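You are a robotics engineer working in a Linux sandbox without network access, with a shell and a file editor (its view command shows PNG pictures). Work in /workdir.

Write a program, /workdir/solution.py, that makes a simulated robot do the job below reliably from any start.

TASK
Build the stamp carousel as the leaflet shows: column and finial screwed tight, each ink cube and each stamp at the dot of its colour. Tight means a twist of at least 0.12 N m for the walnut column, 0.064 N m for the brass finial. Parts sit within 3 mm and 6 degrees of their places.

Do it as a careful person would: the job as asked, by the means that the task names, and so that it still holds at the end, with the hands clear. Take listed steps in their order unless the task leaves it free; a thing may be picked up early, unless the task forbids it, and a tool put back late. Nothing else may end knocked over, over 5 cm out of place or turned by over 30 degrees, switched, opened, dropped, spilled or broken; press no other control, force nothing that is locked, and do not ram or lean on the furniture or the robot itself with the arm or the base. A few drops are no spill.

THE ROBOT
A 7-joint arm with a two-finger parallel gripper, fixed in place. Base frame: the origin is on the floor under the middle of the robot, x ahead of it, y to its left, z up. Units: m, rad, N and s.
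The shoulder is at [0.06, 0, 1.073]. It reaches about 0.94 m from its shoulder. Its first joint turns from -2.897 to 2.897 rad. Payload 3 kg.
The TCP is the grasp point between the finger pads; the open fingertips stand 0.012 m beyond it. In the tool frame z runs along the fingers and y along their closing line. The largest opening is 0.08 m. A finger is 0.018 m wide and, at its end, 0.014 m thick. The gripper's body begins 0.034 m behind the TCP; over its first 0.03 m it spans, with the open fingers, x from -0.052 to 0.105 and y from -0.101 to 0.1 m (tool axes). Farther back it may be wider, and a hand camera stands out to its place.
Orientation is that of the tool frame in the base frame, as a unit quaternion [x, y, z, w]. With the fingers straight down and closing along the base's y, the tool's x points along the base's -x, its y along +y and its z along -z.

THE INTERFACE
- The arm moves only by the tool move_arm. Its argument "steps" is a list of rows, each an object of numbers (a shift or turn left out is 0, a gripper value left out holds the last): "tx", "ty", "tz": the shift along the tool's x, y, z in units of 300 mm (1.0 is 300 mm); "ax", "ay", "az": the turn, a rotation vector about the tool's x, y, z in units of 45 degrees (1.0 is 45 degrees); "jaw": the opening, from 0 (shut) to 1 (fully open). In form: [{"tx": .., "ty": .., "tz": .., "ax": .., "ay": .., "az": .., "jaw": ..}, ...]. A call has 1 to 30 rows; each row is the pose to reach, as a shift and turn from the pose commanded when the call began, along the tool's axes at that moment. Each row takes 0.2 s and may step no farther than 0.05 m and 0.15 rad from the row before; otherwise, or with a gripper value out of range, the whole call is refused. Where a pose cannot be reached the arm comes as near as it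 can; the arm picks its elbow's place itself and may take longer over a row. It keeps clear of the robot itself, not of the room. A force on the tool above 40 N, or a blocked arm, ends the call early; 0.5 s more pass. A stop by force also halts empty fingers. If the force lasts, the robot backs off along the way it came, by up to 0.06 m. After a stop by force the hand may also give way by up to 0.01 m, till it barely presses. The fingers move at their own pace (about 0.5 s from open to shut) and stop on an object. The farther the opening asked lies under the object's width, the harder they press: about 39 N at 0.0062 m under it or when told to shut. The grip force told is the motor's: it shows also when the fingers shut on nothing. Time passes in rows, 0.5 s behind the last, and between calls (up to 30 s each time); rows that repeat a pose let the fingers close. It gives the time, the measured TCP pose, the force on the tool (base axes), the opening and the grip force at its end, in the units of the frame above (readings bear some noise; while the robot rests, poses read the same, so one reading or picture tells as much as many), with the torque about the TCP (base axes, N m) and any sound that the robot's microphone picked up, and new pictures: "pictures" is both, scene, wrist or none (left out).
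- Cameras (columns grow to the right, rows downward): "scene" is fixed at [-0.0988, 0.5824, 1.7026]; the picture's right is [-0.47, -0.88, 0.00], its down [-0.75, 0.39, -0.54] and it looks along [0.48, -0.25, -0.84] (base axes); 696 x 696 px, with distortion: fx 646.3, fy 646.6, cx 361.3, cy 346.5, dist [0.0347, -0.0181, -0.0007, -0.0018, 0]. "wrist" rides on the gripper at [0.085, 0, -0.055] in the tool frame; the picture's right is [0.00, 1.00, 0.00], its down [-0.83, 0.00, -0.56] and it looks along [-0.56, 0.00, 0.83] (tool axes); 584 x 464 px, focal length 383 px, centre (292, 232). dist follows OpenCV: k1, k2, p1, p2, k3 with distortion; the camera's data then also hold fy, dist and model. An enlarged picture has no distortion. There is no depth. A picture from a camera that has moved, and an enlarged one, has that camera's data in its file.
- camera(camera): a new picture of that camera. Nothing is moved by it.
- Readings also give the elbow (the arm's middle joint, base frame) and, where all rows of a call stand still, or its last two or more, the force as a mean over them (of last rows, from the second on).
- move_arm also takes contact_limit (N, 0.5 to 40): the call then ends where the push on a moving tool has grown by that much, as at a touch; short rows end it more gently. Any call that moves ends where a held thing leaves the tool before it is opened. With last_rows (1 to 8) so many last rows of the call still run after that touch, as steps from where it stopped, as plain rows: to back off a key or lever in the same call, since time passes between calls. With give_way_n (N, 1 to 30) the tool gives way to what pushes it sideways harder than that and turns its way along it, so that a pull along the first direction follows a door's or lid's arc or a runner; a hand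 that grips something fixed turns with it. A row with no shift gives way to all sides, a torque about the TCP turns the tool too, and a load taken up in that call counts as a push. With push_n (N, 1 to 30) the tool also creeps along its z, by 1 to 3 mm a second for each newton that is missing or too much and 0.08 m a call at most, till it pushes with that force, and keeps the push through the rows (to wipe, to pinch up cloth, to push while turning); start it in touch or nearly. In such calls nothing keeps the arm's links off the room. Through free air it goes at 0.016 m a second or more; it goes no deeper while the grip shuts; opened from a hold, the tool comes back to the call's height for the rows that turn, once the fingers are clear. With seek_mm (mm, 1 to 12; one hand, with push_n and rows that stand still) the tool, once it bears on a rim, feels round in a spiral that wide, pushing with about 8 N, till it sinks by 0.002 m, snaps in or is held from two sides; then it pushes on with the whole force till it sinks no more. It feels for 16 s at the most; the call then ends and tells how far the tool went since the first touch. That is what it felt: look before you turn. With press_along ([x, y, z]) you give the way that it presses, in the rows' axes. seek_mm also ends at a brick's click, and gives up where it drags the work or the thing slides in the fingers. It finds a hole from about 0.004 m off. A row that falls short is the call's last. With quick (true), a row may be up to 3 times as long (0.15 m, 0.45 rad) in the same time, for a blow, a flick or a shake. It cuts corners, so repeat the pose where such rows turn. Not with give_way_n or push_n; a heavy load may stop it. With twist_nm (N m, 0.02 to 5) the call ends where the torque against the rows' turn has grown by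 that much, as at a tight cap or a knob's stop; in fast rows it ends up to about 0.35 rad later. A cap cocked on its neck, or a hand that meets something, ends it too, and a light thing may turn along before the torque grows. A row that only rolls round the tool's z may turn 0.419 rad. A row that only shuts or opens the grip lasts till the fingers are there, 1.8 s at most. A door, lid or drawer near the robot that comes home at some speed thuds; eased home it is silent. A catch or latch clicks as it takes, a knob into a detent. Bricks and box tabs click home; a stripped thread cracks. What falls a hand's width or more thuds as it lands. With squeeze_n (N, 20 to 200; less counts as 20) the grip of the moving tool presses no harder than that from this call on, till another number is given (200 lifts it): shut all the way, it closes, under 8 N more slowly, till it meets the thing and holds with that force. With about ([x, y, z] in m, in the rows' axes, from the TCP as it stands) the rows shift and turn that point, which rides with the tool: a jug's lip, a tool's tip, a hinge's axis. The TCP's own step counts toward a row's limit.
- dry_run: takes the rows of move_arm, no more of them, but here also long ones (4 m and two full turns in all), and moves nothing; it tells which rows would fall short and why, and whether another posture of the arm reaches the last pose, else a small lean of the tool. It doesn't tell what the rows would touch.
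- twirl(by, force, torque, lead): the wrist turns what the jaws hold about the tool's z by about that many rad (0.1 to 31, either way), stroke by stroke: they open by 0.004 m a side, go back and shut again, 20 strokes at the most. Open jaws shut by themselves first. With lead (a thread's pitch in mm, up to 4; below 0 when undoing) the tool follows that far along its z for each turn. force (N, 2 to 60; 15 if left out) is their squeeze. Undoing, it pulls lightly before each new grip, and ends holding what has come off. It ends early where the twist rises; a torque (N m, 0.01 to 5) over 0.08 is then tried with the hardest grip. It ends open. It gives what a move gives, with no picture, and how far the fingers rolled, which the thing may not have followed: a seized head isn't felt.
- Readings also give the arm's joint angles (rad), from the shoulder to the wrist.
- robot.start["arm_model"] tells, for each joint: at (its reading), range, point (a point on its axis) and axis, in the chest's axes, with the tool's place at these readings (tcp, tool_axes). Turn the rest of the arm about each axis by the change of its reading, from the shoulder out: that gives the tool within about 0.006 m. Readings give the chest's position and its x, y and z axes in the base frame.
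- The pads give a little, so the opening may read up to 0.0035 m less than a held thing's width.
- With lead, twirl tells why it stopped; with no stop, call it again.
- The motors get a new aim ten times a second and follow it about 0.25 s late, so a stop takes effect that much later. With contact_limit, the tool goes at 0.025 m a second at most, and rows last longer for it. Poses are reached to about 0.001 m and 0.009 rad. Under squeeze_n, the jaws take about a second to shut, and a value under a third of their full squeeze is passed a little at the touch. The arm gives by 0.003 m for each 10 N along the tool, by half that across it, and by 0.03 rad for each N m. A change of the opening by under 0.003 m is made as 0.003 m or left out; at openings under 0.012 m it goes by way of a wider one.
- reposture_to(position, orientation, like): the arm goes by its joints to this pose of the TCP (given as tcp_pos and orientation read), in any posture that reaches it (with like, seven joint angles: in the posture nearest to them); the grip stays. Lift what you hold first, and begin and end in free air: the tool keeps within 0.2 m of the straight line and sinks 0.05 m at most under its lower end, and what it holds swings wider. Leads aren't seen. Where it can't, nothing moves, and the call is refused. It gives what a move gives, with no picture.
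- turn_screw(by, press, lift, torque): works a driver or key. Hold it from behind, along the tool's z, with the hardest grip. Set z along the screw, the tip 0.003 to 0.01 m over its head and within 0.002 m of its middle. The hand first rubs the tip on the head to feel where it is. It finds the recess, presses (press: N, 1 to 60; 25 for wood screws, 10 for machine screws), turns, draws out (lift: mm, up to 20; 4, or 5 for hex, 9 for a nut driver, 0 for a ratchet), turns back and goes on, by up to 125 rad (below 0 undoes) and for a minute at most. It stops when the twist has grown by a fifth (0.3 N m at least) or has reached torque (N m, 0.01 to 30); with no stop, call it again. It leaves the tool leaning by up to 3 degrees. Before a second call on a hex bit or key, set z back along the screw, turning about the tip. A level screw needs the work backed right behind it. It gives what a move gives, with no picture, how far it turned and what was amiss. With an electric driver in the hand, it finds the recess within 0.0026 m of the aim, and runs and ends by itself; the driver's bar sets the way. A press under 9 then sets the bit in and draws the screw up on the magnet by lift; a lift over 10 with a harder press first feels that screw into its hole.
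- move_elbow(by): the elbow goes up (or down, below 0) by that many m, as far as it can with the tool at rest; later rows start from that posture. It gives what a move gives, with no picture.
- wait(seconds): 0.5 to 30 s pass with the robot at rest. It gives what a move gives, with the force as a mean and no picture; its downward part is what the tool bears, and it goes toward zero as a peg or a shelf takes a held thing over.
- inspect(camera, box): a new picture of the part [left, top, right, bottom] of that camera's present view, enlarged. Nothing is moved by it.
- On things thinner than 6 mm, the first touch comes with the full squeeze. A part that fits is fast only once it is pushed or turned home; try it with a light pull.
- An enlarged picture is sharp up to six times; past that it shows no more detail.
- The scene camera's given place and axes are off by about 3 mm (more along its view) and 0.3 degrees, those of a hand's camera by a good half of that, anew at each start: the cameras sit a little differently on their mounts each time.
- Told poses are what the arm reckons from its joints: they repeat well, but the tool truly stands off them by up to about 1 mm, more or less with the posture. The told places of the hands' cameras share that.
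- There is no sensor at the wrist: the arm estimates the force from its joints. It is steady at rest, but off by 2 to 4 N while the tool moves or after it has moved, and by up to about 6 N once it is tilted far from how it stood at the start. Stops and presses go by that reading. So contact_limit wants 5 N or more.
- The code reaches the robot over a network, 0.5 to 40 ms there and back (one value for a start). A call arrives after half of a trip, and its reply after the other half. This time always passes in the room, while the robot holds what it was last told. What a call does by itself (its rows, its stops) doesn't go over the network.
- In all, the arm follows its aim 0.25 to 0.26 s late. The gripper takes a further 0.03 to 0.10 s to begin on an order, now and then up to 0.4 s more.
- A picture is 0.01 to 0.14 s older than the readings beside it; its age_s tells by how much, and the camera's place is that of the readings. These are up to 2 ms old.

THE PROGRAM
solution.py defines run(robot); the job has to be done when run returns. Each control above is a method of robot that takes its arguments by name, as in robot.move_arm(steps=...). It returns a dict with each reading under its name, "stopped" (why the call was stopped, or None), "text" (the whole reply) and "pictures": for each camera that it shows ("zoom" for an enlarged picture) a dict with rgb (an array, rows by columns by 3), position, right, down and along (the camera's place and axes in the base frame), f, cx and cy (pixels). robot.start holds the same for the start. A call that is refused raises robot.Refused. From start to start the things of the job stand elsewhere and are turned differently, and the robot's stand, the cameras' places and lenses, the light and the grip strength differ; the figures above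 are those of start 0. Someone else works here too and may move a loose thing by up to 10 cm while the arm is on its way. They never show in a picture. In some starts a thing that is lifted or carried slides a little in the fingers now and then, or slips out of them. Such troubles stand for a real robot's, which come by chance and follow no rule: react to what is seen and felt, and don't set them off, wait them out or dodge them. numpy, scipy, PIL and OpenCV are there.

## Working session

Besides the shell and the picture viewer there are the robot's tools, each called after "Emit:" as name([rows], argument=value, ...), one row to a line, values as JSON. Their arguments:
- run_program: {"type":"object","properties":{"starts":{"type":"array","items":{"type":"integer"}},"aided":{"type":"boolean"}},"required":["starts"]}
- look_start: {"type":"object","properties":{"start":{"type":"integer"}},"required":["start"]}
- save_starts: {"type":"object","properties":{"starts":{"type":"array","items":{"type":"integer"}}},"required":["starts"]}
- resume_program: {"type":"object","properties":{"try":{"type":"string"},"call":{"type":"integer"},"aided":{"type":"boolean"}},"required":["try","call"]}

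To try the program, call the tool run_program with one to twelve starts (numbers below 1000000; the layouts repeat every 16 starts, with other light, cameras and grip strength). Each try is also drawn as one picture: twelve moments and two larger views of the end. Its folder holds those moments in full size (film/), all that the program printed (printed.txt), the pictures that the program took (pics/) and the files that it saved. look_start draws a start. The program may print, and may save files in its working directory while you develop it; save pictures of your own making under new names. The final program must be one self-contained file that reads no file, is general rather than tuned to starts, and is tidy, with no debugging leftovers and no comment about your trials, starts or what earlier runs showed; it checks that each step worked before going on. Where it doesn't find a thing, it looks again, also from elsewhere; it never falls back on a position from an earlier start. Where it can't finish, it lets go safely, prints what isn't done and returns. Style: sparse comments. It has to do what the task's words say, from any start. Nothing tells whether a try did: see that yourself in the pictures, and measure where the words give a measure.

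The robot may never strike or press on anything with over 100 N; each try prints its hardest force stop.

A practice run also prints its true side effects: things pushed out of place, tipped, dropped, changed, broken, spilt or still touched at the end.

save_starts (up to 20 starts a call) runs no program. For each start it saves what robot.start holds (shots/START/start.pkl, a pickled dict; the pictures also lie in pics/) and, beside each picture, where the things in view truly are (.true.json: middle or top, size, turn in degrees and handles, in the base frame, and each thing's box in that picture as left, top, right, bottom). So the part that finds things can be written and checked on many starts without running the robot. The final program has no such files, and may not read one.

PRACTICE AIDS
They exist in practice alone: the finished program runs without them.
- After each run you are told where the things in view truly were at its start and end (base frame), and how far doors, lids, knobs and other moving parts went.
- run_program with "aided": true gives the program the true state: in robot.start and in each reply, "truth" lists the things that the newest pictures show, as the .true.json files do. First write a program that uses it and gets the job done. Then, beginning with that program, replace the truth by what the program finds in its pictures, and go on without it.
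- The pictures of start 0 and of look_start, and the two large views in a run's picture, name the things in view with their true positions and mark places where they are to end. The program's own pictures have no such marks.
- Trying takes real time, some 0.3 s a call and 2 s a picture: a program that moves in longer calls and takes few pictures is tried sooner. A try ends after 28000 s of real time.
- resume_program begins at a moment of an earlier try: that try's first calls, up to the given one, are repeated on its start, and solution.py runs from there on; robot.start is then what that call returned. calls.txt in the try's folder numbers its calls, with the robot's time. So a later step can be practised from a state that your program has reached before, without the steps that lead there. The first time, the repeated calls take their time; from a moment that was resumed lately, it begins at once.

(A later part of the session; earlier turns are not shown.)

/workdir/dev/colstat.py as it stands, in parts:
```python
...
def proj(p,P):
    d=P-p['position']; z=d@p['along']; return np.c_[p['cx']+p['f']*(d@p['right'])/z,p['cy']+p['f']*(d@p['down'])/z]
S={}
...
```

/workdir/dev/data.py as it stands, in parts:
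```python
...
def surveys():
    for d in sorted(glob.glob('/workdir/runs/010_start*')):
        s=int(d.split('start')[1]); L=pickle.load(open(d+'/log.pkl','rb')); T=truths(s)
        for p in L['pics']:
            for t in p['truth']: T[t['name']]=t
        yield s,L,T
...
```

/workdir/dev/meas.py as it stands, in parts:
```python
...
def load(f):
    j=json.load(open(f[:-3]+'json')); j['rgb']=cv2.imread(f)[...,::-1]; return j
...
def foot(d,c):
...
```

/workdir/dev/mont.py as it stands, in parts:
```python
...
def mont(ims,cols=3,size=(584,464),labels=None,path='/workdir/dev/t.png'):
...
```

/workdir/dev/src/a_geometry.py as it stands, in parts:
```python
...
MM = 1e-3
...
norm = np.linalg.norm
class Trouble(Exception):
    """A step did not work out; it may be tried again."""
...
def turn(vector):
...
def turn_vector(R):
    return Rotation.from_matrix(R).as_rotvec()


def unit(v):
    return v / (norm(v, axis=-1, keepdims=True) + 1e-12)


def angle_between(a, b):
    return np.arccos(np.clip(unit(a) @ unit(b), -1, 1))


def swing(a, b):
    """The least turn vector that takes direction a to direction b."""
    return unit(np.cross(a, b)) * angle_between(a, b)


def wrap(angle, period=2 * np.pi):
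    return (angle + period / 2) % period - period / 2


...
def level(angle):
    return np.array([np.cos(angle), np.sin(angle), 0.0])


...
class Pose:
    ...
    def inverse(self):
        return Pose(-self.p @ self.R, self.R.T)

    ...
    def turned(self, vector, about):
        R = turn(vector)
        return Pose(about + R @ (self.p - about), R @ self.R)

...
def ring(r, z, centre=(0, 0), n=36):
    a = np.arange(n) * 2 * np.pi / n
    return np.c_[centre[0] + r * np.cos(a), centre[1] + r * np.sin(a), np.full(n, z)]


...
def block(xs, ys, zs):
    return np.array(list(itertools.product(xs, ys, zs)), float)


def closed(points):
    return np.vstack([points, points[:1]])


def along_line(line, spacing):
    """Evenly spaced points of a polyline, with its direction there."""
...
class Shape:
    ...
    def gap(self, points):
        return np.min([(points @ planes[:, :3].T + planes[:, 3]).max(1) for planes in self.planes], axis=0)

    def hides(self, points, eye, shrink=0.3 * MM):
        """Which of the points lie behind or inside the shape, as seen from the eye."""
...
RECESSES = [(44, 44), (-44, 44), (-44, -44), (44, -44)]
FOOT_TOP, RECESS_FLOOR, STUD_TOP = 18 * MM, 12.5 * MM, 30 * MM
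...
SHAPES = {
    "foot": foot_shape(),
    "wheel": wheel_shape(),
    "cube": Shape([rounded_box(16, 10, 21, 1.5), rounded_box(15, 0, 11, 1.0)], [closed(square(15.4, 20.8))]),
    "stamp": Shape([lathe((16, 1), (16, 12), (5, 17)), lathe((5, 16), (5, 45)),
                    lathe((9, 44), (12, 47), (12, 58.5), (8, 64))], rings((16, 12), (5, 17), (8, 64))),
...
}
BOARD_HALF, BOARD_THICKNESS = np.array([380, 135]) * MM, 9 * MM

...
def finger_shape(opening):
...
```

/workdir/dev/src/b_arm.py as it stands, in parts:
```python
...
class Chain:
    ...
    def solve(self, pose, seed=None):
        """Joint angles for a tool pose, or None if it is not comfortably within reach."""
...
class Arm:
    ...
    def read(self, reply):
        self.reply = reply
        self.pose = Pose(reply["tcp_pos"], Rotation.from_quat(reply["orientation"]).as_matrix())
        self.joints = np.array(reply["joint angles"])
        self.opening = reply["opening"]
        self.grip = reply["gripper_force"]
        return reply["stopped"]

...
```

View /workdir/dev/t.png

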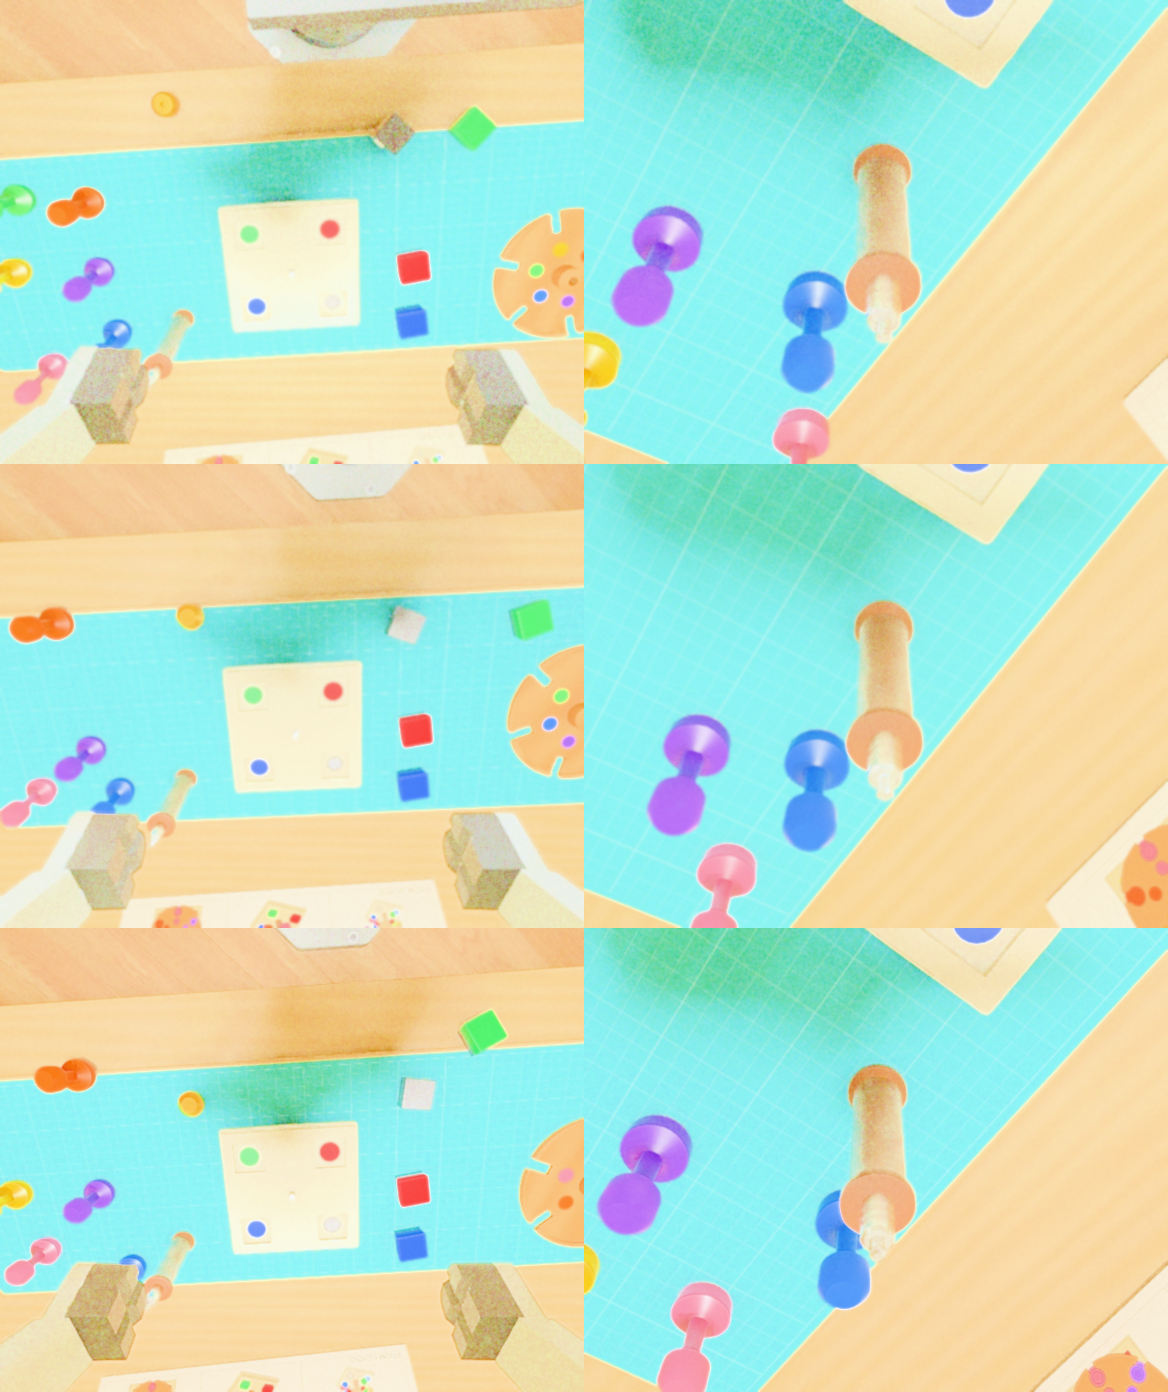

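```bash
cd /workdir; cat > dev/src/c_vision.py <<'E'


# ---------------------------------------------------------------- pictures

MAT_TINT = np.array([0.58, 1.0, 1.0])
ANY = (-9, 9)
COLOURS = {  # ranges of hue, saturation and brightness (against the picture's median)
    "red": [((-12, 12), (0.45, 9), ANY)],
    "orange": [((14, 30), (0.62, 9), ANY)],
    "yellow": [((44, 60), (0.55, 9), ANY)],
    "green": [((92, 141), (0.27, 9), ANY)],
    "blue": [((202, 234), (0.38, 9), ANY)],
    "purple": [((248, 297), (0.26, 9), ANY)],
    "pink": [((322, 369), (0.19, 0.53), ANY)],
    "black": [(None, (-9, 0.19), (-9, 0.95))],
    "brass": [((32, 47), (0.58, 9), ANY), ((47, 110), (0.45, 9), (-9, 0.7))],
    "walnut": [((12, 31), (0.28, 0.6), ANY), ((10, 80), (0.12, 0.6), (-9, 0.45))],
    "teal": [((152, 200), (0.22, 0.7), ANY)],
}


def within(values, low, high, soft):
    return np.clip(np.minimum(values - low, high - values) / soft + 0.5, 0, 1)


def blur(image, sigma):
    return cv2.GaussianBlur(image, (0, 0), sigma)


def sample(image, pixels):
    flat = pixels.reshape(len(pixels), -1, 2).astype(np.float32)
    values = cv2.remap(image, flat, None, cv2.INTER_LINEAR)
    return values.reshape(pixels.shape[:-1] + image.shape[2:])


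class Camera:
    """What is learnt about a camera: its white balance, and how it truly sits on its mount."""

    def __init__(self, name, size):
        self.name, self.size = name, size
        self.gains = np.ones(3)
        self.correction = Pose(np.zeros(3))

    def balance(self, view):
        mat = (view.likeness("teal") > 0.9) & (view.brightness > 0.6)
        if mat.sum() > 2000:
            colour = np.median(view.rgb[mat], axis=0)
            self.gains = self.gains * MAT_TINT * colour[1] / colour


class View:
    def __init__(self, picture, camera, fingers=None, scale=1.0):
        self.picture, self.camera, self.fingers = picture, camera, fingers
        self.told = Pose(picture["position"], np.column_stack([picture[k] for k in ("right", "down", "along")]))
        rgb = picture["rgb"]
        if scale != 1:
            rgb = cv2.resize(rgb, None, fx=scale, fy=scale, interpolation=cv2.INTER_AREA)
        self.f = picture["f"] * scale
        self.centre = np.array([picture["cx"], picture["cy"]]) * scale - 0.5
        self.rgb = blur((rgb * camera.gains).astype(np.float32), 0.8)
        self.hue, self.saturation, value = cv2.split(cv2.cvtColor(self.rgb / 255, cv2.COLOR_RGB2HSV))
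        self.brightness = value / max(np.median(value), 0.1)
        self.cache = {}
        self.clear = np.ones(rgb.shape[:2], np.float32)
        if fingers:
            self.clear -= self.silhouette(*fingers, grow=1.2 * MM)

    @property
    def pose(self):
        return self.told @ self.camera.correction

    def project(self, points):
        local = self.pose.local(points)
        return local[..., :2] / np.maximum(local[..., 2:], 0.01) * self.f + self.centre

    def on_plane(self, pixels, z):
        pose, flat = self.pose, (pixels - self.centre) / self.f
        rays = np.concatenate([flat, np.ones_like(flat[..., :1])], axis=-1) @ pose.R.T
        return pose.p + rays * (z - pose.p[2]) / np.minimum(rays[..., 2:], -0.05)

    def pixel_size(self, point):
        return norm(point - self.told.p) / self.f

    def shows(self, points):
        return sample(self.clear, self.project(points)) > 0.9

    def reduced(self, point, pixel_size=1.1 * MM):
        scale = 1 / max(1, round(pixel_size / self.pixel_size(point)))
        if scale not in self.cache:
            self.cache[scale] = self if scale == 1 else View(self.picture, self.camera, self.fingers, scale)
        return self.cache[scale]

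    def silhouette(self, pieces, pose, grow=0.0):
        mask = np.zeros(self.hue.shape, np.uint8)
        for piece in pieces:
            points = pose.place(piece)
            if self.pose.local(points)[:, 2].min() > 0.01:
                hull = cv2.convexHull(np.round(self.project(points) * 8).astype(np.int32))
                cv2.fillConvexPoly(mask, hull, 1, shift=3)
                if grow:
                    width = int(2 * grow / self.pixel_size(points.mean(0))) + 1
                    cv2.polylines(mask, [hull], True, 1, width, shift=3)
        return mask

    def likeness(self, colour):
        if colour not in self.cache:
            self.cache[colour] = 0
            for hues, saturations, brightness in COLOURS[colour]:
                match = within(self.saturation, *saturations, 0.1) * within(self.brightness, *brightness, 0.15)
                if hues:
                    half = (hues[1] - hues[0]) / 2
                    match *= within(wrap(self.hue - hues[0] - half, 360), -half, half, 5)
                self.cache[colour] = np.maximum(self.cache[colour], match * self.clear).astype(np.float32)
        return self.cache[colour]

    def edge_strength(self, pixels, normals):
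        """Contrast across the normals; changes of colour count more than those a shadow could make."""
        if "edges" not in self.cache:
            tint = unit(blur(self.rgb, 3))
            light = norm(blur(self.rgb, 6), axis=2, keepdims=True) + 40
            slopes = [cv2.Sobel(self.rgb, cv2.CV_32F, k, 1 - k) / 8 / light for k in (1, 0)]
            gx, gy = [4 * g - 3 * (g * tint).sum(2, keepdims=True) * tint for g in slopes]
            self.cache["edges"] = np.dstack([(a * b).sum(2) * self.clear for a, b in ((gx, gx), (gx, gy), (gy, gy))])
        xx, xy, yy = np.moveaxis(sample(self.cache["edges"], pixels), -1, 0)
        x, y = normals[:, :1], normals[:, 1:]
        across = xx * x * x + 2 * xy * x * y + yy * y * y
        return np.sqrt(np.maximum(across - 2 * (xx + yy - across), 0))


# ---------------------------------------------------------------- matching shapes to pictures

CLEAR_EDGE = 0.06


def hidden_by(others, points, eye):
    hidden = np.zeros(len(points), bool)
    if len(points):
        middle = points.mean(0)
        sight, spread = unit(middle - eye), norm(points - middle, axis=1).max()
        for other in others:
            if norm(np.cross(other.middle - eye, sight)) < other.shape.radius + spread:
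                hidden |= other.shape.hides(other.pose.local(points), other.pose.local(eye))
    return hidden


def outline(view, shape, pose, others):
    """Visible points of the shape's edges, with the directions across them in space and in the picture."""
    eye = pose.local(view.pose.p)
    spacing = max(shape.radius / 22, 2.5 * view.pixel_size(pose.p))
    rims = []
    for piece in shape.pieces:
        hull = cv2.convexHull(view.project(pose.place(piece)).astype(np.float32), returnPoints=False)
        rims.append(along_line(closed(piece[hull[:, 0]]), spacing))
    points, tangents = (np.vstack(x) for x in zip(*rims))
    across = unit(np.cross(tangents, points - eye))
    free = ~shape.hides(points + 0.7 * MM * across + 3 * MM * unit(points - eye), eye, 0)
    creases, tangents = shape.creases
    seen = ~shape.hides(creases, eye)
    points = pose.place(np.vstack([points[free], creases[seen]]))
    across = np.vstack([across[free], unit(np.cross(tangents, creases - eye))[seen]]) @ pose.R.T
    keep = view.shows(points) & ~hidden_by(others, points, view.pose.p)
    points, across = points[keep], across[keep]
    return points, across, unit(view.project(points + MM * across) - view.project(points))


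def nearest_edges(view, points, across, normals, reach):
    """For each point, how far across it the likeliest edge lies, and how clear that is."""
    pixel = view.pixel_size(points.mean(0))
    reach = max(reach, 2 * pixel)
    steps = np.linspace(-reach, reach, 2 * int(reach / pixel / 0.7) + 1)
    strength = view.edge_strength(view.project(points[:, None] + steps[:, None] * across[:, None]), normals)
    before, peak, after = strength[:, :-2], strength[:, 1:-1], strength[:, 2:]
    clarity = np.where((peak > before) & (peak >= after), peak ** 2 / (peak ** 2 + CLEAR_EDGE ** 2), 0)
    best = np.arange(len(points)), (clarity * np.sqrt(peak) * np.exp(-1.5 * (steps[1:-1] / reach) ** 2)).argmax(1)
    fraction = (after - before)[best] / (2 * (2 * peak - before - after)[best].clip(1e-9))
    return steps[1:-1][best[1]] + fraction.clip(-1, 1) * (steps[1] - steps[0]), clarity[best]


def fit(shape, pose, views, others, slack, frame=None, reaches=(4, 3, 2, 1.2, 0.7), mount_slack=None):
    """Draws the shape onto its edges in the views. Slack tells how freely it may shift and turn in the frame."""
    frame = frame or Pose(pose.p)
    start = frame.inverse() @ pose
    firmness = np.diag(1 / np.r_[slack, mount_slack if mount_slack is not None else []] ** 2)
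    total = np.zeros(len(firmness))
    for reach in np.array(reaches) * MM:
        rows, found = [], []
        for view in views:
            points, across, normals = outline(view, shape, pose, others)
            if len(points) < 8:
                continue
            row = [across @ frame.R, np.cross(points - frame.place(total[:3]), across) @ frame.R]
            if mount_slack is not None:
                row += [-across @ view.pose.R, -np.cross(points - view.pose.p, across) @ view.pose.R]
            rows.append(np.hstack(row))
            noise = np.full(len(points), 0.12 * MM + 0.4 * view.pixel_size(pose.p))
            found.append(np.c_[np.column_stack(nearest_edges(view, points, across, normals, reach)), noise])
        if not rows:
            break
        J, (offset, clarity, noise) = np.vstack(rows), np.vstack(found).T
        step = np.zeros(len(total))
        for width in (0.7, 0.5, 0.35, 0.25, 0.25, 0.25):
            miss = (offset - J @ step) / np.maximum(width * reach, noise)
            weighted = J.T * clarity / (1 + miss ** 2) ** 2 / (3 * noise) ** 2
            step = np.linalg.solve(weighted @ J + firmness, weighted @ offset - firmness @ total)
        total += step
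        pose = frame @ Pose(total[:3], turn(total[3:6])) @ start
        if mount_slack is not None:
            camera = views[0].camera
            camera.correction = camera.correction @ Pose(step[6:9], turn(step[9:]))
    return pose


def edge_match(shape, pose, view, others):
    """The share of the shape's edges that the view bears out, and how many points tell so."""
    points, across, normals = outline(view, shape, pose, others)
    if len(points) < 8:
        return 0.0, 0
    offset, clarity = nearest_edges(view, points, across, normals, 1.2 * MM)
    tolerance = 0.4 * MM + 0.6 * view.pixel_size(pose.p)
    return np.mean(clarity * np.exp(-0.5 * (offset / tolerance) ** 2)), len(points)


def spread_pixels(mask, count=50):
    pixels = cv2.findNonZero(mask)
    return np.zeros((0, 2)) if pixels is None else pixels[np.linspace(0, len(pixels) - 1, count).astype(int), 0]


def rough_match(part, pose, views, others, shifts):
    """How well edges and colour agree with the part at each shift of the pose."""
    middle = pose.place(part.shape.middle)
    edges, colours, weight = np.zeros(len(shifts)), np.zeros(len(shifts)), 0.3
    for view in views:
        view = view.reduced(middle)
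        points, _, normals = outline(view, part.shape, pose, others)
        if len(points) < 8:
            continue
        share = view.shows(pose.place(part.shape.corners)).mean()
        moved = view.project(middle + shifts) - view.project(middle)
        some = slice(None, None, len(points) // 70 + 1)
        strength = view.edge_strength(view.project(points[some])[:, None] + moved, normals[some])
        edges += share * np.mean(strength / (strength + CLEAR_EDGE), axis=0)
        for colour, pieces in part.paint:
            inside = view.silhouette(pieces, pose)
            for sign, mask in ((1, inside), (-1, view.silhouette(pieces, pose, 5 * MM) - inside)):
                pixels = spread_pixels(mask)
                if len(pixels):
                    likeness = sample(view.likeness(colour), pixels[:, None] + moved).mean(0)
                    colours += sign * share * likeness / len(part.paint)
        weight += share
    return edges / weight, colours / weight


def shift_grid(span, step, heights=(0,)):
    line = np.arange(-round(span / step), round(span / step) + 1) * step
    return np.array(list(itertools.product(line, line, heights)))


def colour_spots(view, colour, z, size, count):
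    """Pixels at which a patch of that colour and about that size stands out."""
    sigma = size / view.pixel_size(view.on_plane(view.centre, z))
    likeness = view.likeness(colour)
    spots = blur(likeness, 0.6 * sigma) - blur(likeness, 1.8 * sigma)
    width = int(3 * sigma) | 1
    rows, columns = np.nonzero((spots == cv2.dilate(spots, np.ones((width, width)))) & (spots > 0.07))
    order = np.argsort(-spots[rows, columns])[:count]
    return np.c_[columns, rows][order].astype(float)


def poses_from_dots(view, dots, z, stretch=0.06):
    """Level poses, best first, that lay a pattern of coloured dots (at about height z) onto the view."""
    spots = {colour: view.on_plane(colour_spots(view, colour, z, 8 * MM, 7), z) @ [1, 1j, 0] for colour in dots}
    pattern = {colour: place @ [1, 1j, 0] for colour, place in dots.items()}
    ranked = []
    for a, b in itertools.combinations(dots, 2):
        for p, q in itertools.product(spots[a], spots[b]):
            twist = (q - p) / (pattern[b] - pattern[a])
            if abs(abs(twist) - 1) > stretch:
                continue
            centre = p - twist * pattern[a]
            misses = [abs(spots[c] - centre - twist * pattern[c]).min(initial=1) for c in dots]
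            votes = np.exp(-0.5 * (np.array(misses) / (3 * MM)) ** 2).sum()
            if votes > 2.4:
                eye = view.pose.p
                place = eye + (np.array([centre.real, centre.imag, z]) - eye) / abs(twist)
                ranked.append((votes, Pose(place - Z * dots[a][2], turn(Z * np.angle(twist)))))
    return [pose for _, pose in sorted(ranked, key=lambda entry: -entry[0])]
E
cat > dev/src/d_bench.py <<'E'


# ---------------------------------------------------------------- the parts and the bench

FOOT_DOTS = {colour: np.array([x, y, 12.6]) * MM for colour, (x, y) in zip(("blue", "black", "red", "green"), RECESSES)}
WHEEL_DOTS = {colour: 34 * MM * level(-k * np.pi / 3) + 5.2 * MM * Z
              for k, colour in enumerate(("green", "yellow", "orange", "pink", "purple", "blue"))}
CUBE_ORDER = ("black", "blue", "green", "red")
STAMP_ORDER = ("yellow", "orange", "pink", "purple", "blue", "green")
UPRIGHT, ON_SIDE, UPSIDE_DOWN = range(3)
SIDE_TILT = {"cube": np.pi / 2, "finial": np.pi / 2, "column": np.pi / 2, "stamp": 1.66}
LANDMARKS = {"cube": (16,), "finial": (13,), "column": (5, 35, 65, 95), "stamp": (10, 55)}
FREE = np.array([30 * MM, 30 * MM, 5 * MM, 0.2, 0.2, 0.5])
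LEVEL = np.array([30 * MM, 30 * MM, 3 * MM, 1e-4, 1e-4, 0.5])


def rest_of(pose):
    return UPRIGHT if pose.tilt < 0.8 else ON_SIDE if pose.tilt < 2.4 else UPSIDE_DOWN


class Part:
    def __init__(self, kind, colour=None, dots=None):
        self.kind, self.colour, self.dots = kind, colour, dots
        self.name = f"{colour} {kind}" if colour else kind
        self.shape = SHAPES[kind]
        self.pose = None
        self.placed = False
        if dots:
            self.paint = [(c, [ring(9, 0) * MM + place]) for c, place in dots.items()]
        else:
            self.paint = [(colour, self.shape.pieces[:{"cube": 1, "column": 3}.get(kind)])]

    @property
    def middle(self):
        return self.pose.place(self.shape.middle)

    def resting(self, rest, yaw, spot):
        """Its pose when it rests in that way with its middle over the spot."""
        R = turn(Z * yaw) @ turn(Y * (0, SIDE_TILT.get(self.kind), np.pi)[rest])
        p = spot - R @ self.shape.middle
        return Pose([p[0], p[1], spot[2] - (self.shape.corners @ R[2]).min()], R)

    def yaws(self, rest):
        if rest == ON_SIDE:
            return np.arange(20) * np.pi / 10
        return np.arange(6) * np.pi / 12 if self.kind == "cube" else [0.0]


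class Bench:
    """Where the board and the parts are believed to be."""

    def __init__(self, shoulder):
        self.shoulder = shoulder
        self.board = None
        self.foot, self.wheel = Part("foot", dots=FOOT_DOTS), Part("wheel", dots=WHEEL_DOTS)
        self.column, self.finial, self.peg = Part("column", "walnut"), Part("finial", "brass"), Part("peg")
        self.cubes = [Part("cube", colour) for colour in CUBE_ORDER]
        self.stamps = [Part("stamp", colour) for colour in STAMP_ORDER]
        self.parts = [self.foot, self.wheel, *self.stamps, *self.cubes, self.column, self.finial]

    def others(self, *excepted):
        return [part for part in self.parts + [self.peg] if part.pose and part not in excepted]

    def map_board(self, views, z=None):
        """Lays a rectangle round the teal mat; without a height, the mat's width tells it."""
        plane = views[0].pose.p[2] - 1 if z is None else z
        points = []
        for view in views:
            mat = cv2.morphologyEx((view.likeness("teal") > 0.5).astype(np.uint8), cv2.MORPH_OPEN, np.ones((5, 5)))
            outlines = cv2.findContours(mat, cv2.RETR_EXTERNAL, cv2.CHAIN_APPROX_SIMPLE)[0]
            large = [line[:, 0] for line in outlines if cv2.contourArea(line) > 0.012 * mat.size]
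            points += [view.on_plane(line.astype(float), plane)[:, :2] for line in large]
        if not points:
            raise Trouble("the board is not in view")
        centre, sides, angle = cv2.minAreaRect(np.vstack(points).astype(np.float32))
        centre = np.r_[centre, plane]
        if z is None:
            centre += (views[0].pose.p - centre) * (1 - 2 * MAT_HALF_WIDTH / min(sides))
        yaw = np.radians(angle) + (np.pi / 2 if sides[1] > sides[0] else 0)
        if level(yaw + np.pi / 2) @ (centre - self.shoulder) < 0:
            yaw += np.pi
        self.board = Pose(centre, turn(Z * yaw))

    def inset(self, points):
        """How far inside the board's edge the points lie."""
        return (BOARD_HALF - abs(self.board.local(points)[..., :2])).min(-1)

    def ground(self, point):
        z = self.board.p[2] - BOARD_THICKNESS * (self.inset(point) < 0)
        if self.foot.pose and abs(self.foot.pose.local(point)[:2]).max() < 0.072:
            z = self.foot.pose.p[2] + FOOT_TOP
        return np.array([point[0], point[1], z])

    def is_plausible(self, part, pose):
        middle = pose.place(part.shape.middle)
        if self.inset(middle) < -0.2 or self.board.local(middle)[1] > LEAFLET_FRONT:
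            return False
        core = pose.place(part.shape.middle + 0.5 * (part.shape.corners - part.shape.middle))
        return all(np.mean(other.shape.gap(other.pose.local(core)) < 0) < 0.3 for other in self.others(part, self.peg))

    def settle(self, part, pose, views, slack=FREE):
        """Fits the part to the views; if it stands about level, it is taken to be level."""
        others = self.others(part, self.peg)
        pose = fit(part.shape, pose, views, others, slack, Pose(pose.place(part.shape.middle)))
        for up in (Z, -Z):
            if angle_between(pose.axis, up) < 0.06:
                pose = pose.turned(swing(pose.axis, up), pose.place(part.shape.middle))
                pose = fit(part.shape, pose, views, others, LEVEL, reaches=(1.2, 0.7))
        return pose

    def quality(self, part, pose, views):
        """How well the views bear out the part's edges and its colour there."""
        others = self.others(part, self.peg)
        shares, counts = np.array([edge_match(part.shape, pose, view, others) for view in views]).T
        colour = max(rough_match(part, pose, [view], others, np.zeros((1, 3)))[1][0] for view in views)
        return shares @ counts / (counts.sum() + 10), colour

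    def best_of(self, part, guesses, views, shifts, keep=3):
        others = self.others(part, self.peg)
        ranked = []
        for pose in guesses:
            scores = sum(rough_match(part, pose, views, others, shifts))
            ranked.append((scores.max(), pose + shifts[scores.argmax()]))
        best = (0, 0, None)
        for _, pose in sorted(ranked, key=lambda entry: -entry[0])[:keep]:
            pose = self.settle(part, pose, views)
            edges, colour = self.quality(part, pose, views)
            if self.is_plausible(part, pose) and edges + 0.6 * colour > best[0] + 0.6 * best[1]:
                best = (edges, colour, pose)
        return best

    def guesses(self, part, views, rest):
        if part.dots:
            heights = [self.board.p[2]] + ([part.pose.p[2]] if part.placed else [])
            poses = [pose for view in views for z in heights for pose in poses_from_dots(view, part.dots, z + 0.01)[:2]]
            return poses if rest == UPRIGHT else []
        poses = []
        for view in views:
            spots = [pixel for pixel in colour_spots(view, part.colour, self.board.p[2], 12 * MM, 12)
                     if self.is_unexplained(part, view, pixel)]
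            for pixel, yaw, height in itertools.product(spots[:3], part.yaws(rest), LANDMARKS[part.kind]):
                pose = part.resting(rest, yaw, self.ground(view.on_plane(pixel, self.board.p[2] + 0.02)))
                mark = pose.place(Z * height * MM)
                pose = pose + (view.on_plane(pixel, mark[2]) - mark)
                pose = part.resting(rest, yaw, self.ground(pose.place(part.shape.middle)))
                if not any(norm(pose.p - p.p) < 8 * MM and norm(pose.R - p.R) < 0.01 for p in poses):
                    poses.append(pose)
        return [pose for pose in poses if self.is_plausible(part, pose)]

    def is_unexplained(self, part, view, pixel):
        point = view.on_plane(pixel, self.board.p[2])
        if self.inset(point) < -0.25 or self.board.local(point)[1] > LEAFLET_FRONT + 0.05:
            return False
        for other in self.others(part, self.peg):
            if other.dots:
                dots = other.pose.place(np.array(list(other.dots.values())))
                if norm(view.on_plane(pixel, dots[0, 2]) - dots, axis=1).min() < 8 * MM:
                    return False
            elif other.shape.hides(other.pose.local(point[None]), other.pose.local(view.pose.p))[0]:
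                return False
        return True

    def search(self, part, views):
        """Looks for the part anywhere in the views."""
        shifts = shift_grid(12 * MM, 2 * MM)
        best = (0, 0, None)
        for rest in (UPRIGHT, UPSIDE_DOWN, ON_SIDE):
            if rest != UPSIDE_DOWN or part.kind in ("cube", "finial"):
                found = self.best_of(part, self.guesses(part, views, rest), views, shifts)
                best = max(best, found, key=lambda entry: entry[0] + 0.6 * entry[1])
            if best[0] > 0.6 and best[1] > 0.45:
                break
        return best
E
python - <<'E'
p='/workdir/dev/src/a_geometry.py'; s=open(p).read()
s=s.replace("BOARD_HALF, BOARD_THICKNESS = np.array([380, 135]) * MM, 9 * MM","BOARD_HALF, BOARD_THICKNESS, MAT_HALF_WIDTH = np.array([380, 135]) * MM, 9 * MM, 130 * MM\nLEAFLET_FRONT = 245 * MM")
open(p,'w').write(s)
E
cat > dev/build.sh <<'E'
#!/bin/bash
cd /workdir; cat dev/src/[a-z]_*.py > dev/core.py
E
chmod +x dev/build.sh; dev/build.sh
cat > dev/off.py <<'E'
import sys,time; sys.path[:0]=['/workdir/dev']
from core import *; from data import *; from mont import *
np.set_printoptions(precision=1,suppress=True,linewidth=160)
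def mk(e,cams):
    f=(finger_shape(e['opening']).pieces,Pose(*e['tool'])) if e['cam']=='wrist' else None
    return View(e['pic'],cams[e['cam']],f)
def tru(T,part):
    for n,t in T.items():
        if n.split()[-1]==part.kind and (part.colour is None or n.split()[0]==part.colour): return t
def draw(view,items,others=(),k=1):
    im=cv2.resize(view.picture['rgb'],None,fx=k,fy=k,interpolation=cv2.INTER_CUBIC).copy()
    for shape,pose in items:
        P,_,_=outline(view,shape,pose,others)
        for x,y in (view.project(P)+.5)*k-.5: cv2.circle(im,(int(round(x*8)),int(round(y*8))),6,(255,0,255),-1,cv2.LINE_AA,3)
    return im
E
cat > dev/t_survey.py <<'E'
from off import *
import pickle
sel=[int(a) for a in sys.argv[1:]]
for s,L,T in surveys():
    if sel and s not in sel: continue
    t0=time.time()
    cams={n:Camera(n,None) for n in('wrist','scene')}; B=Bench(np.array([.06,0,1.07]))
    for n,tag in(('wrist','survey'),('scene','scene')): cams[n].balance(mk([e for e in L['pics'] if e['tag']==tag][0],cams))
    V={tag:[mk(e,cams) for e in L['pics'] if e['tag']==tag] for tag in('survey','scene','calib')}
    B.map_board(V['scene'][:1]); tb=T['teal craft board']; print(s,'board',(B.board.p-[*tb['centre'][:2],.7495])*1e3,round(np.degrees(B.board.yaw)-tb['yaw'],1),end=' ')
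    pose=[p for v in V['survey'] for p in poses_from_dots(v,FOOT_DOTS,B.board.p[2]+.012,.12)][0]
    tf=np.array([*T['carousel foot']['centre'][:2],.7495]); print('dots',(pose.p-tf)*1e3,end=' ')
    pose=B.settle(B.foot,pose,V['survey']); print('fit',(pose.p-tf)*1e3,end=' ')
    pose=fit(B.foot.shape,pose,V['survey']+V['calib'],[],LEVEL,mount_slack=[2*MM]*3+[.004]*3,reaches=(4,4,3,2,1.2,.7)); B.foot.pose=pose
    c=cams['wrist'].correction; print('cal',(pose.p-tf)*1e3,'mount',c.p*1e3,turn_vector(c.R)*1e3)
    B.map_board(V['survey'],pose.p[2]); print('   board',(B.board.p-[*tb['centre'][:2],.7495])*1e3,round(np.degrees(B.board.yaw)-tb['yaw'],1),'footq',np.round(B.quality(B.foot,pose,V['calib']),2).tolist())
    for part in B.parts[1:]:
        t1=time.time(); e,c,pose=B.search(part,V['survey']); part.pose=pose; t=tru(T,part)
        err=(part.middle-t['centre'])*1e3 if pose else None
        if pose is None or norm(err)>2.5 or e<.55 or c<.35 or t['tilt'] or pose.tilt>.01: print('   %-13s e%.2f c%.2f'%(part.name,e,c),err,pose and round(np.degrees(pose.tilt)),t['tilt'],'%.1fs'%(time.time()-t1))
    print('   time %.0f'%(time.time()-t0))
    pickle.dump((cams,B.board,{p.name:p.pose for p in B.parts}),open(f'/tmp/sv{s}.pkl','wb'))
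    mont([draw(v,[(p.shape,p.pose) for p in B.others()]) for v in V['survey']],3,path=f'/tmp/sv{s}.png')
E
cd dev; (python t_survey.py 0 3 6 9 > /tmp/a.txt 2>&1 & python t_survey.py 14 17 20 29 > /tmp/b.txt 2>&1; wait); cat /tmp/a.txt /tmp/b.txt
```

```text
0 board [-69.2  66.7   2.9] 0.3 dots [-0.5 -0.7 -0.7] fit [-1.2 -0.9  0.1] cal [0.4 0.2 0.9] mount [ 0.7  2.2 -0.1] [ 0.4 -2.1  0.6]
   board [ 0.4 -0.7  0.9] -0.0 footq [0.71, 0.69]
   blue cube     e0.70 c0.71 [ 0.5 -0.1  1.1] 4 0 0.2s
   green cube    e0.70 c0.70 [-0.   0.8 -0.8] 18 24 0.2s
   red cube      e0.66 c0.65 [0.2 0.1 2.7] 8 0 0.1s
   time 4
3 board [-3.7  0.5  3.3] 0.4 dots [-1.1 -1.9  2.6] fit [-0.1 -0.5  1.3] cal [-0.5 -0.2 -0.9] mount [-0.3  1.2  2.3] [ 3.4  1.1 -1.5]
   board [ 0.2 -1.  -0.9] 0.1 footq [0.73, 0.69]
   green stamp   e0.66 c0.40 [-0.4  0.3 -0.6] 95 95 1.2s
   green cube    e0.80 c0.72 [-1.  -0.4 -1.3] 16 18 0.2s
   red cube      e0.64 c0.63 [-1.  -0.2  1. ] 6 0 0.2s
   walnut column e0.77 c0.34 [-0.6 -0.4  0.3] 0 0 8.6s
   time 13
6 board [-7.7 -2.3 -3.2] -0.1 dots [ 1.1  0.7 -1.9] fit [-0.4  0.5  0.3] cal [-0.4 -0.3  0.8] mount [ 1.1 -1.   0.2] [-1.  -2.3  0.1]
   board [-0.2 -0.7  0.8] 0.0 footq [0.7, 0.68]
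   wheel         e0.80 c0.48 [-0.6 -0.3  2.5] 0 0 0.5s
   green cube    e0.73 c0.63 [-0.7  0.3  1.5] 4 0 0.3s
   red cube      e0.66 c0.67 [-0.8  0.3  2.5] 6 0 0.2s
   time 13
9 board [ 8.7 -6.6  7. ] -0.0 dots [ 0.2 -1.6  4.4] fit [ 1.8 -1.   1.4] cal [0.1 0.1 0.2] mount [0.3 1.5 1.8] [1.7 2.4 2.6]
   board [ 0.1 -0.3  0.2] -0.0 footq [0.7, 0.7]
   green cube    e0.66 c0.68 [-0.4  0.3  1. ] 4 0 0.2s
   red cube      e0.65 c0.66 [-0.5 -0.2  2.7] 10 0 0.2s
   time 12
14 board [ 0.1  2.5 -4.3] -0.3 dots [-2.4  0.1  4.6] fit [-1.4  2.9  2.7] cal [0.5 0.9 1.5] mount [-1.  -0.3  1.2] [ 3.6 -1.6 -2.9]
   board [0.9 0.2 1.5] -0.1 footq [0.6, 0.68]
   wheel         e0.68 c0.44 [0.3 0.3 3. ] 0 0 0.6s
   orange stamp  e0.63 c0.57 [-0.   0.7  2.6] 0 0 0.2s
   blue cube     e0.69 c0.72 [0.2 0.3 2.7] 4 0 0.1s
   green cube    e0.58 c0.68 [-0.4  1.1  1. ] 4 0 0.6s
   red cube      e0.59 c0.70 [-0.1  1.4  3.2] 8 0 0.5s
   walnut column e0.65 c0.26 [0.4 0.2 1.6] 0 0 8.7s
   brass finial  e0.60 c0.54 [-0.4  0.5  2.2] 8 180 0.2s
   time 18
17 board [-0.2  2.3  4.3] 0.0 dots [-1.4  0.1 -4.3] fit [-1.5  1.  -4. ] cal [-1.  -0.1 -1.3] mount [-1.8 -0.9 -2.1] [-3.   0.8 -0.7]
   board [-0.5 -1.3 -1.3] -0.2 footq [0.72, 0.7]
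   orange stamp  e0.34 c0.48 [-0.3  1.8  3. ] 93 112 1.1s
   green cube    e0.72 c0.69 [-0.5 -1.2 -3.4] 16 21 0.1s
   red cube      e0.63 c0.70 [ 0.1  0.6 -0.3] 11 0 0.2s
   time 13
20 board [ -6.8   3.3 -12.1] -0.0 dots [ 0.4 -1.2 -0.3] fit [ 0.3 -1.5  0.4] cal [0.7 0.1 0.8] mount [-0.1  1.6  0.3] [-0.2 -0.2 -0. ]
   board [ 0.9 -0.3  0.8] 0.0 footq [0.72, 0.7]
   pink stamp    e0.71 c0.62 [ 0.  -0.7  2.4] 0 0 0.2s
   green stamp   e0.54 c0.47 [0.1 0.1 2.1] 98 96 1.9s
   green cube    e0.68 c0.62 [-0.8  0.4  0.8] 4 0 0.2s
   red cube      e0.67 c0.68 [0.1 0.6 1.9] 6 0 0.1s
   time 7
29 board [ 0.2  0.6 -8.5] -0.1 dots [-1.1  1.7  1.6] fit [-1.9  1.9  2.5] cal [-0.4 -0.1  1.2] mount [ 0.2 -0.3  1.1] [ 3.9 -3.3  1.8]
   board [-0.7 -1.2  1.2] 0.1 footq [0.63, 0.69]
   yellow stamp  e0.46 c0.66 [0.3 1.1 1.6] 0 0 0.7s
   orange stamp  e0.57 c0.62 [0.4 0.  2.5] 0 0 1.2s
   pink stamp    e0.61 c0.66 [-1.5 -0.3  3.1] 0 0 0.2s
   green stamp   e0.59 c0.37 [0.5 0.2 0.2] 95 95 1.4s
   blue cube     e0.69 c0.70 [-0.5 -0.7  1.6] 4 0 0.1s
   red cube      e0.59 c0.69 [-0.5 -0.3  2.4] 4 0 0.6s
   time 15
```

```bash
cd /workdir/dev; cat > t_close.py <<'E'
from off import *
import pickle
want=sys.argv[1].split(','); ims=[]; lab=[]
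for s,L,T in surveys():
    cams,board,poses=pickle.load(open(f'/tmp/sv{s}.pkl','rb')); B=Bench(np.array([.06,0,1.07])); B.board=board
    for p in B.parts: p.pose=poses[p.name]
    for part in B.parts:
        t=tru(T,part); V=[mk(e,cams) for e in L['pics'] if e['tag']==t['name']]
        if not V or not any(w in part.name for w in want): continue
        t1=time.time(); g=[part.pose]
        if part.kind=='finial': g=[part.resting(r,0,B.ground(part.middle)) for r in (0,2)]
        for G in g:
            e,c,pose=B.best_of(part,[G],V,shift_grid(4*MM,1.5*MM,(-3*MM,0,3*MM)))
            print(s,'%-13s e%.2f c%.2f'%(part.name,e,c),(pose.place(part.shape.middle)-t['centre'])*1e3,'tilt',round(np.degrees(pose.tilt),1),t['tilt'],'yaw',round(wrap(np.degrees(pose.yaw)-t['yaw'],90),1),'z %.1f'%((pose.p[2]-board.p[2])*1e3),'%.1fs'%(time.time()-t1))
        if len(ims)<12: ims+=[draw(v,[(part.shape,pose)]) for v in V[:1+(len(want)==1 and part.kind=='stamp')]]; lab+=[s]*len(V)
mont([i[40:424,100:484] for i in ims],4,(440,440))
E
python t_close.py cube
```

```text
0 black cube    e0.75 c0.60 [0.7 0.6 1.2] tilt 0.0 0 yaw 0.4 z -0.7 0.1s
0 green cube    e0.75 c0.72 [0.6 0.4 1.6] tilt 26.1 24 yaw -6.2 z -0.2 0.1s
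14 black cube    e0.56 c0.64 [-0.5  1.   1.7] tilt 0.0 0 yaw -0.1 z -0.8 0.1s
17 black cube    e0.66 c0.60 [-0.7 -0.1 -0.6] tilt 0.0 0 yaw -0.3 z -0.3 0.1s
17 green cube    e0.77 c0.65 [ 0.3 -0.9 -0.9] tilt 22.4 21 yaw -0.8 z -1.8 0.1s
20 black cube    e0.75 c0.57 [0.2 0.1 1.3] tilt 0.0 0 yaw -0.5 z -0.5 0.1s
29 black cube    e0.66 c0.65 [-0.4 -1.3  1.9] tilt 0.0 0 yaw -0.0 z -0.3 0.1s
3 black cube    e0.63 c0.57 [-0.9  0.5 -0.2] tilt 0.0 0 yaw 0.4 z -0.3 0.1s
3 green cube    e0.77 c0.66 [-0.7 -0.2  0. ] tilt 22.2 18 yaw -1.5 z -2.3 0.1s
6 black cube    e0.74 c0.56 [0.5 0.  2. ] tilt 0.0 0 yaw -0.5 z 0.2 0.1s
9 black cube    e0.66 c0.57 [0.8 0.6 1.4] tilt 0.0 0 yaw 0.1 z 0.2 0.1s
```

View /workdir/dev/t.png

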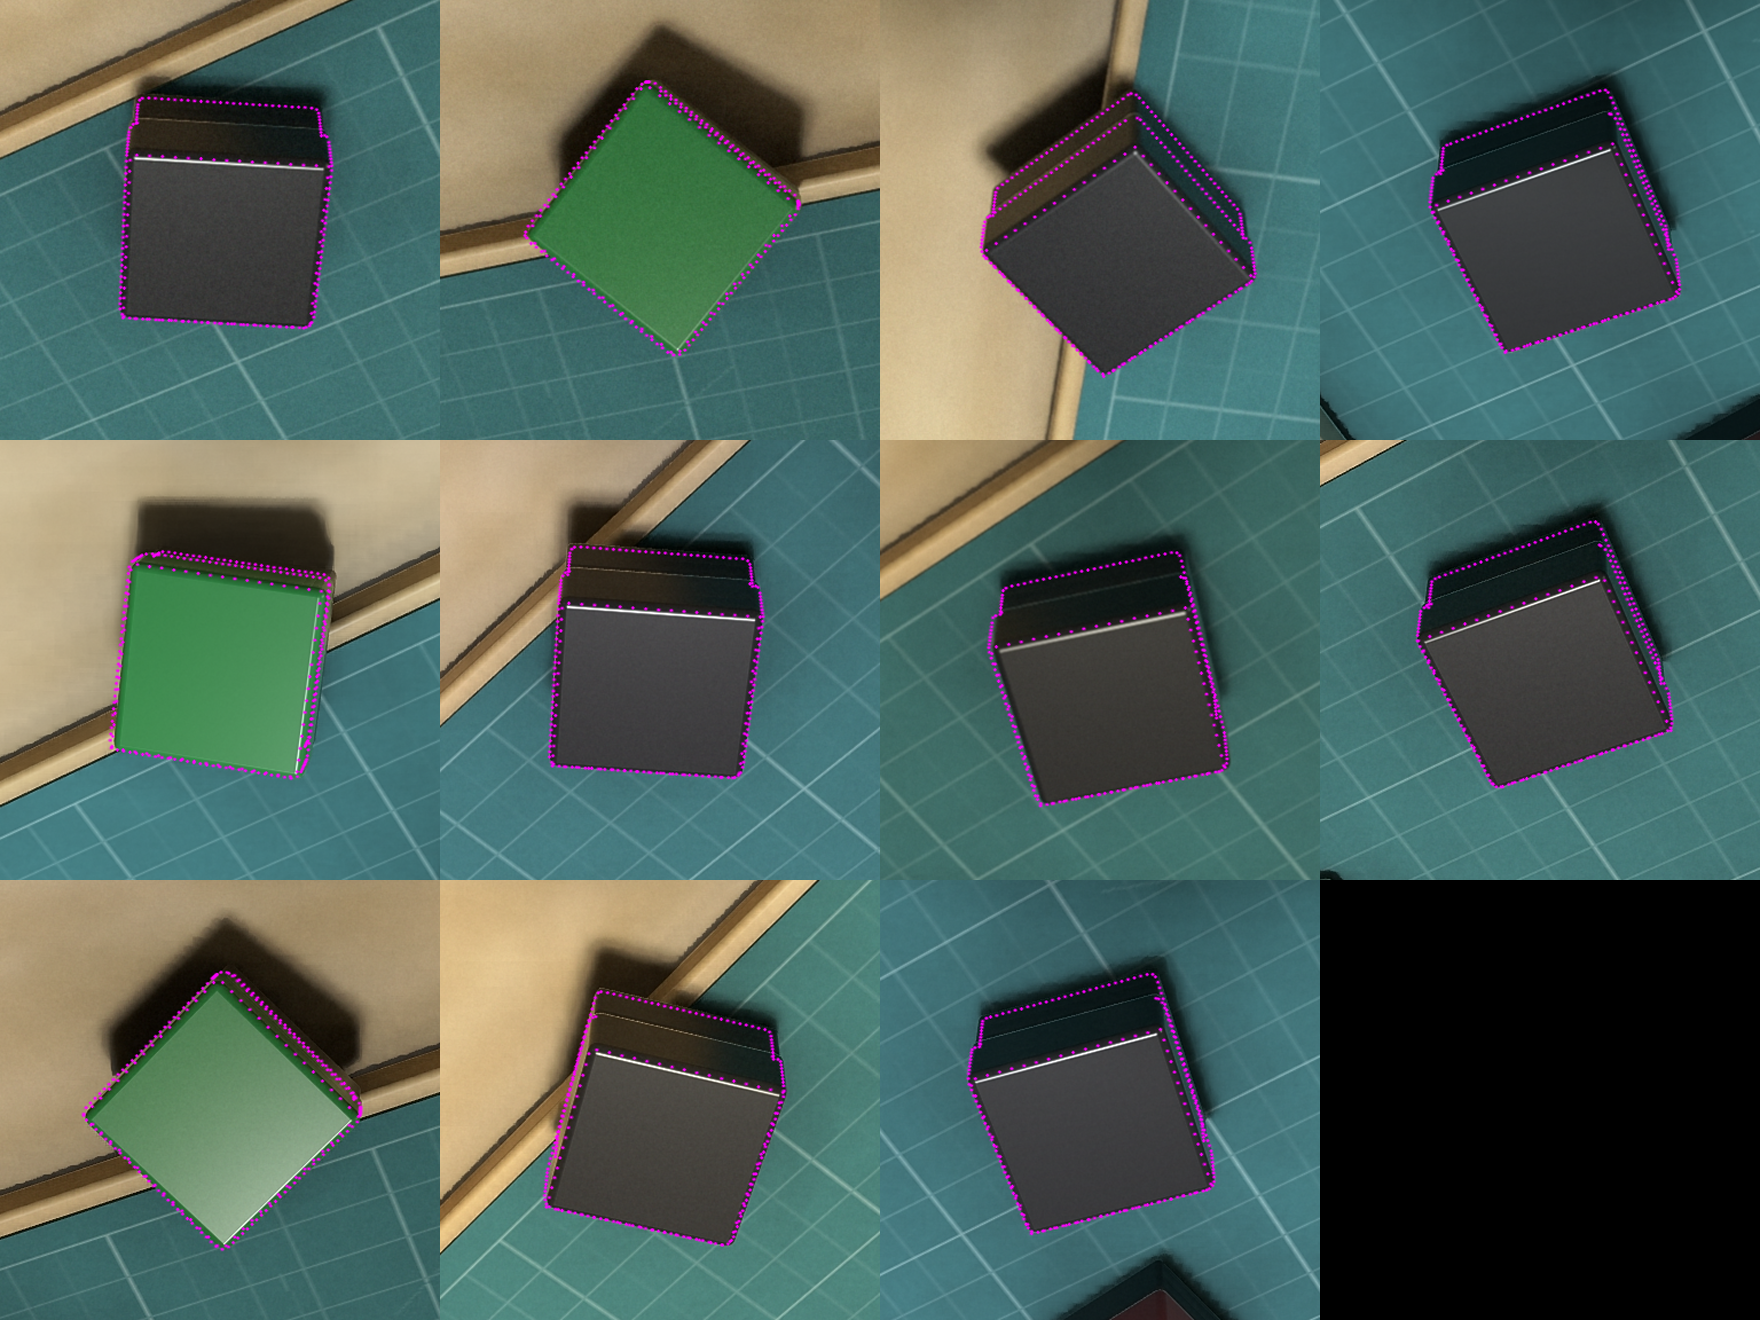

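```bash
cd /workdir/dev; python - <<'E'
from off import *
import pickle
ims=[]
for s,L,T in surveys():
    if s not in (6,20,9): continue
    cams,board,poses=pickle.load(open(f'/tmp/sv{s}.pkl','rb')); B=Bench(np.array([.06,0,1.07])); B.board=board
    part=B.cubes[0]; part.pose=poses[part.name]; V=[mk(e,cams) for e in L['pics'] if e['tag']=='black ink cube']
    e,c,pose=B.best_of(part,[part.pose],V,shift_grid(4*MM,1.5*MM,(-3*MM,0,3*MM)))
    v=V[0]; k=3; im=cv2.resize((255*(v.picture['rgb']/255.)**.55).astype(np.uint8),None,fx=k,fy=k,interpolation=cv2.INTER_CUBIC)
    for P,col in ((block((-16,16),(-16,16),(0,10,21)),(255,0,255)),):
        for x,y in (v.project(pose.place(P*MM))+.5)*k-.5: cv2.circle(im,(int(round(x*8)),int(round(y*8))),14,col,-1,cv2.LINE_AA,3)
    ims.append(im[100*k:320*k,170*k:420*k])
mont(ims,2,(750,660))
E
```

```text
(no output)
```

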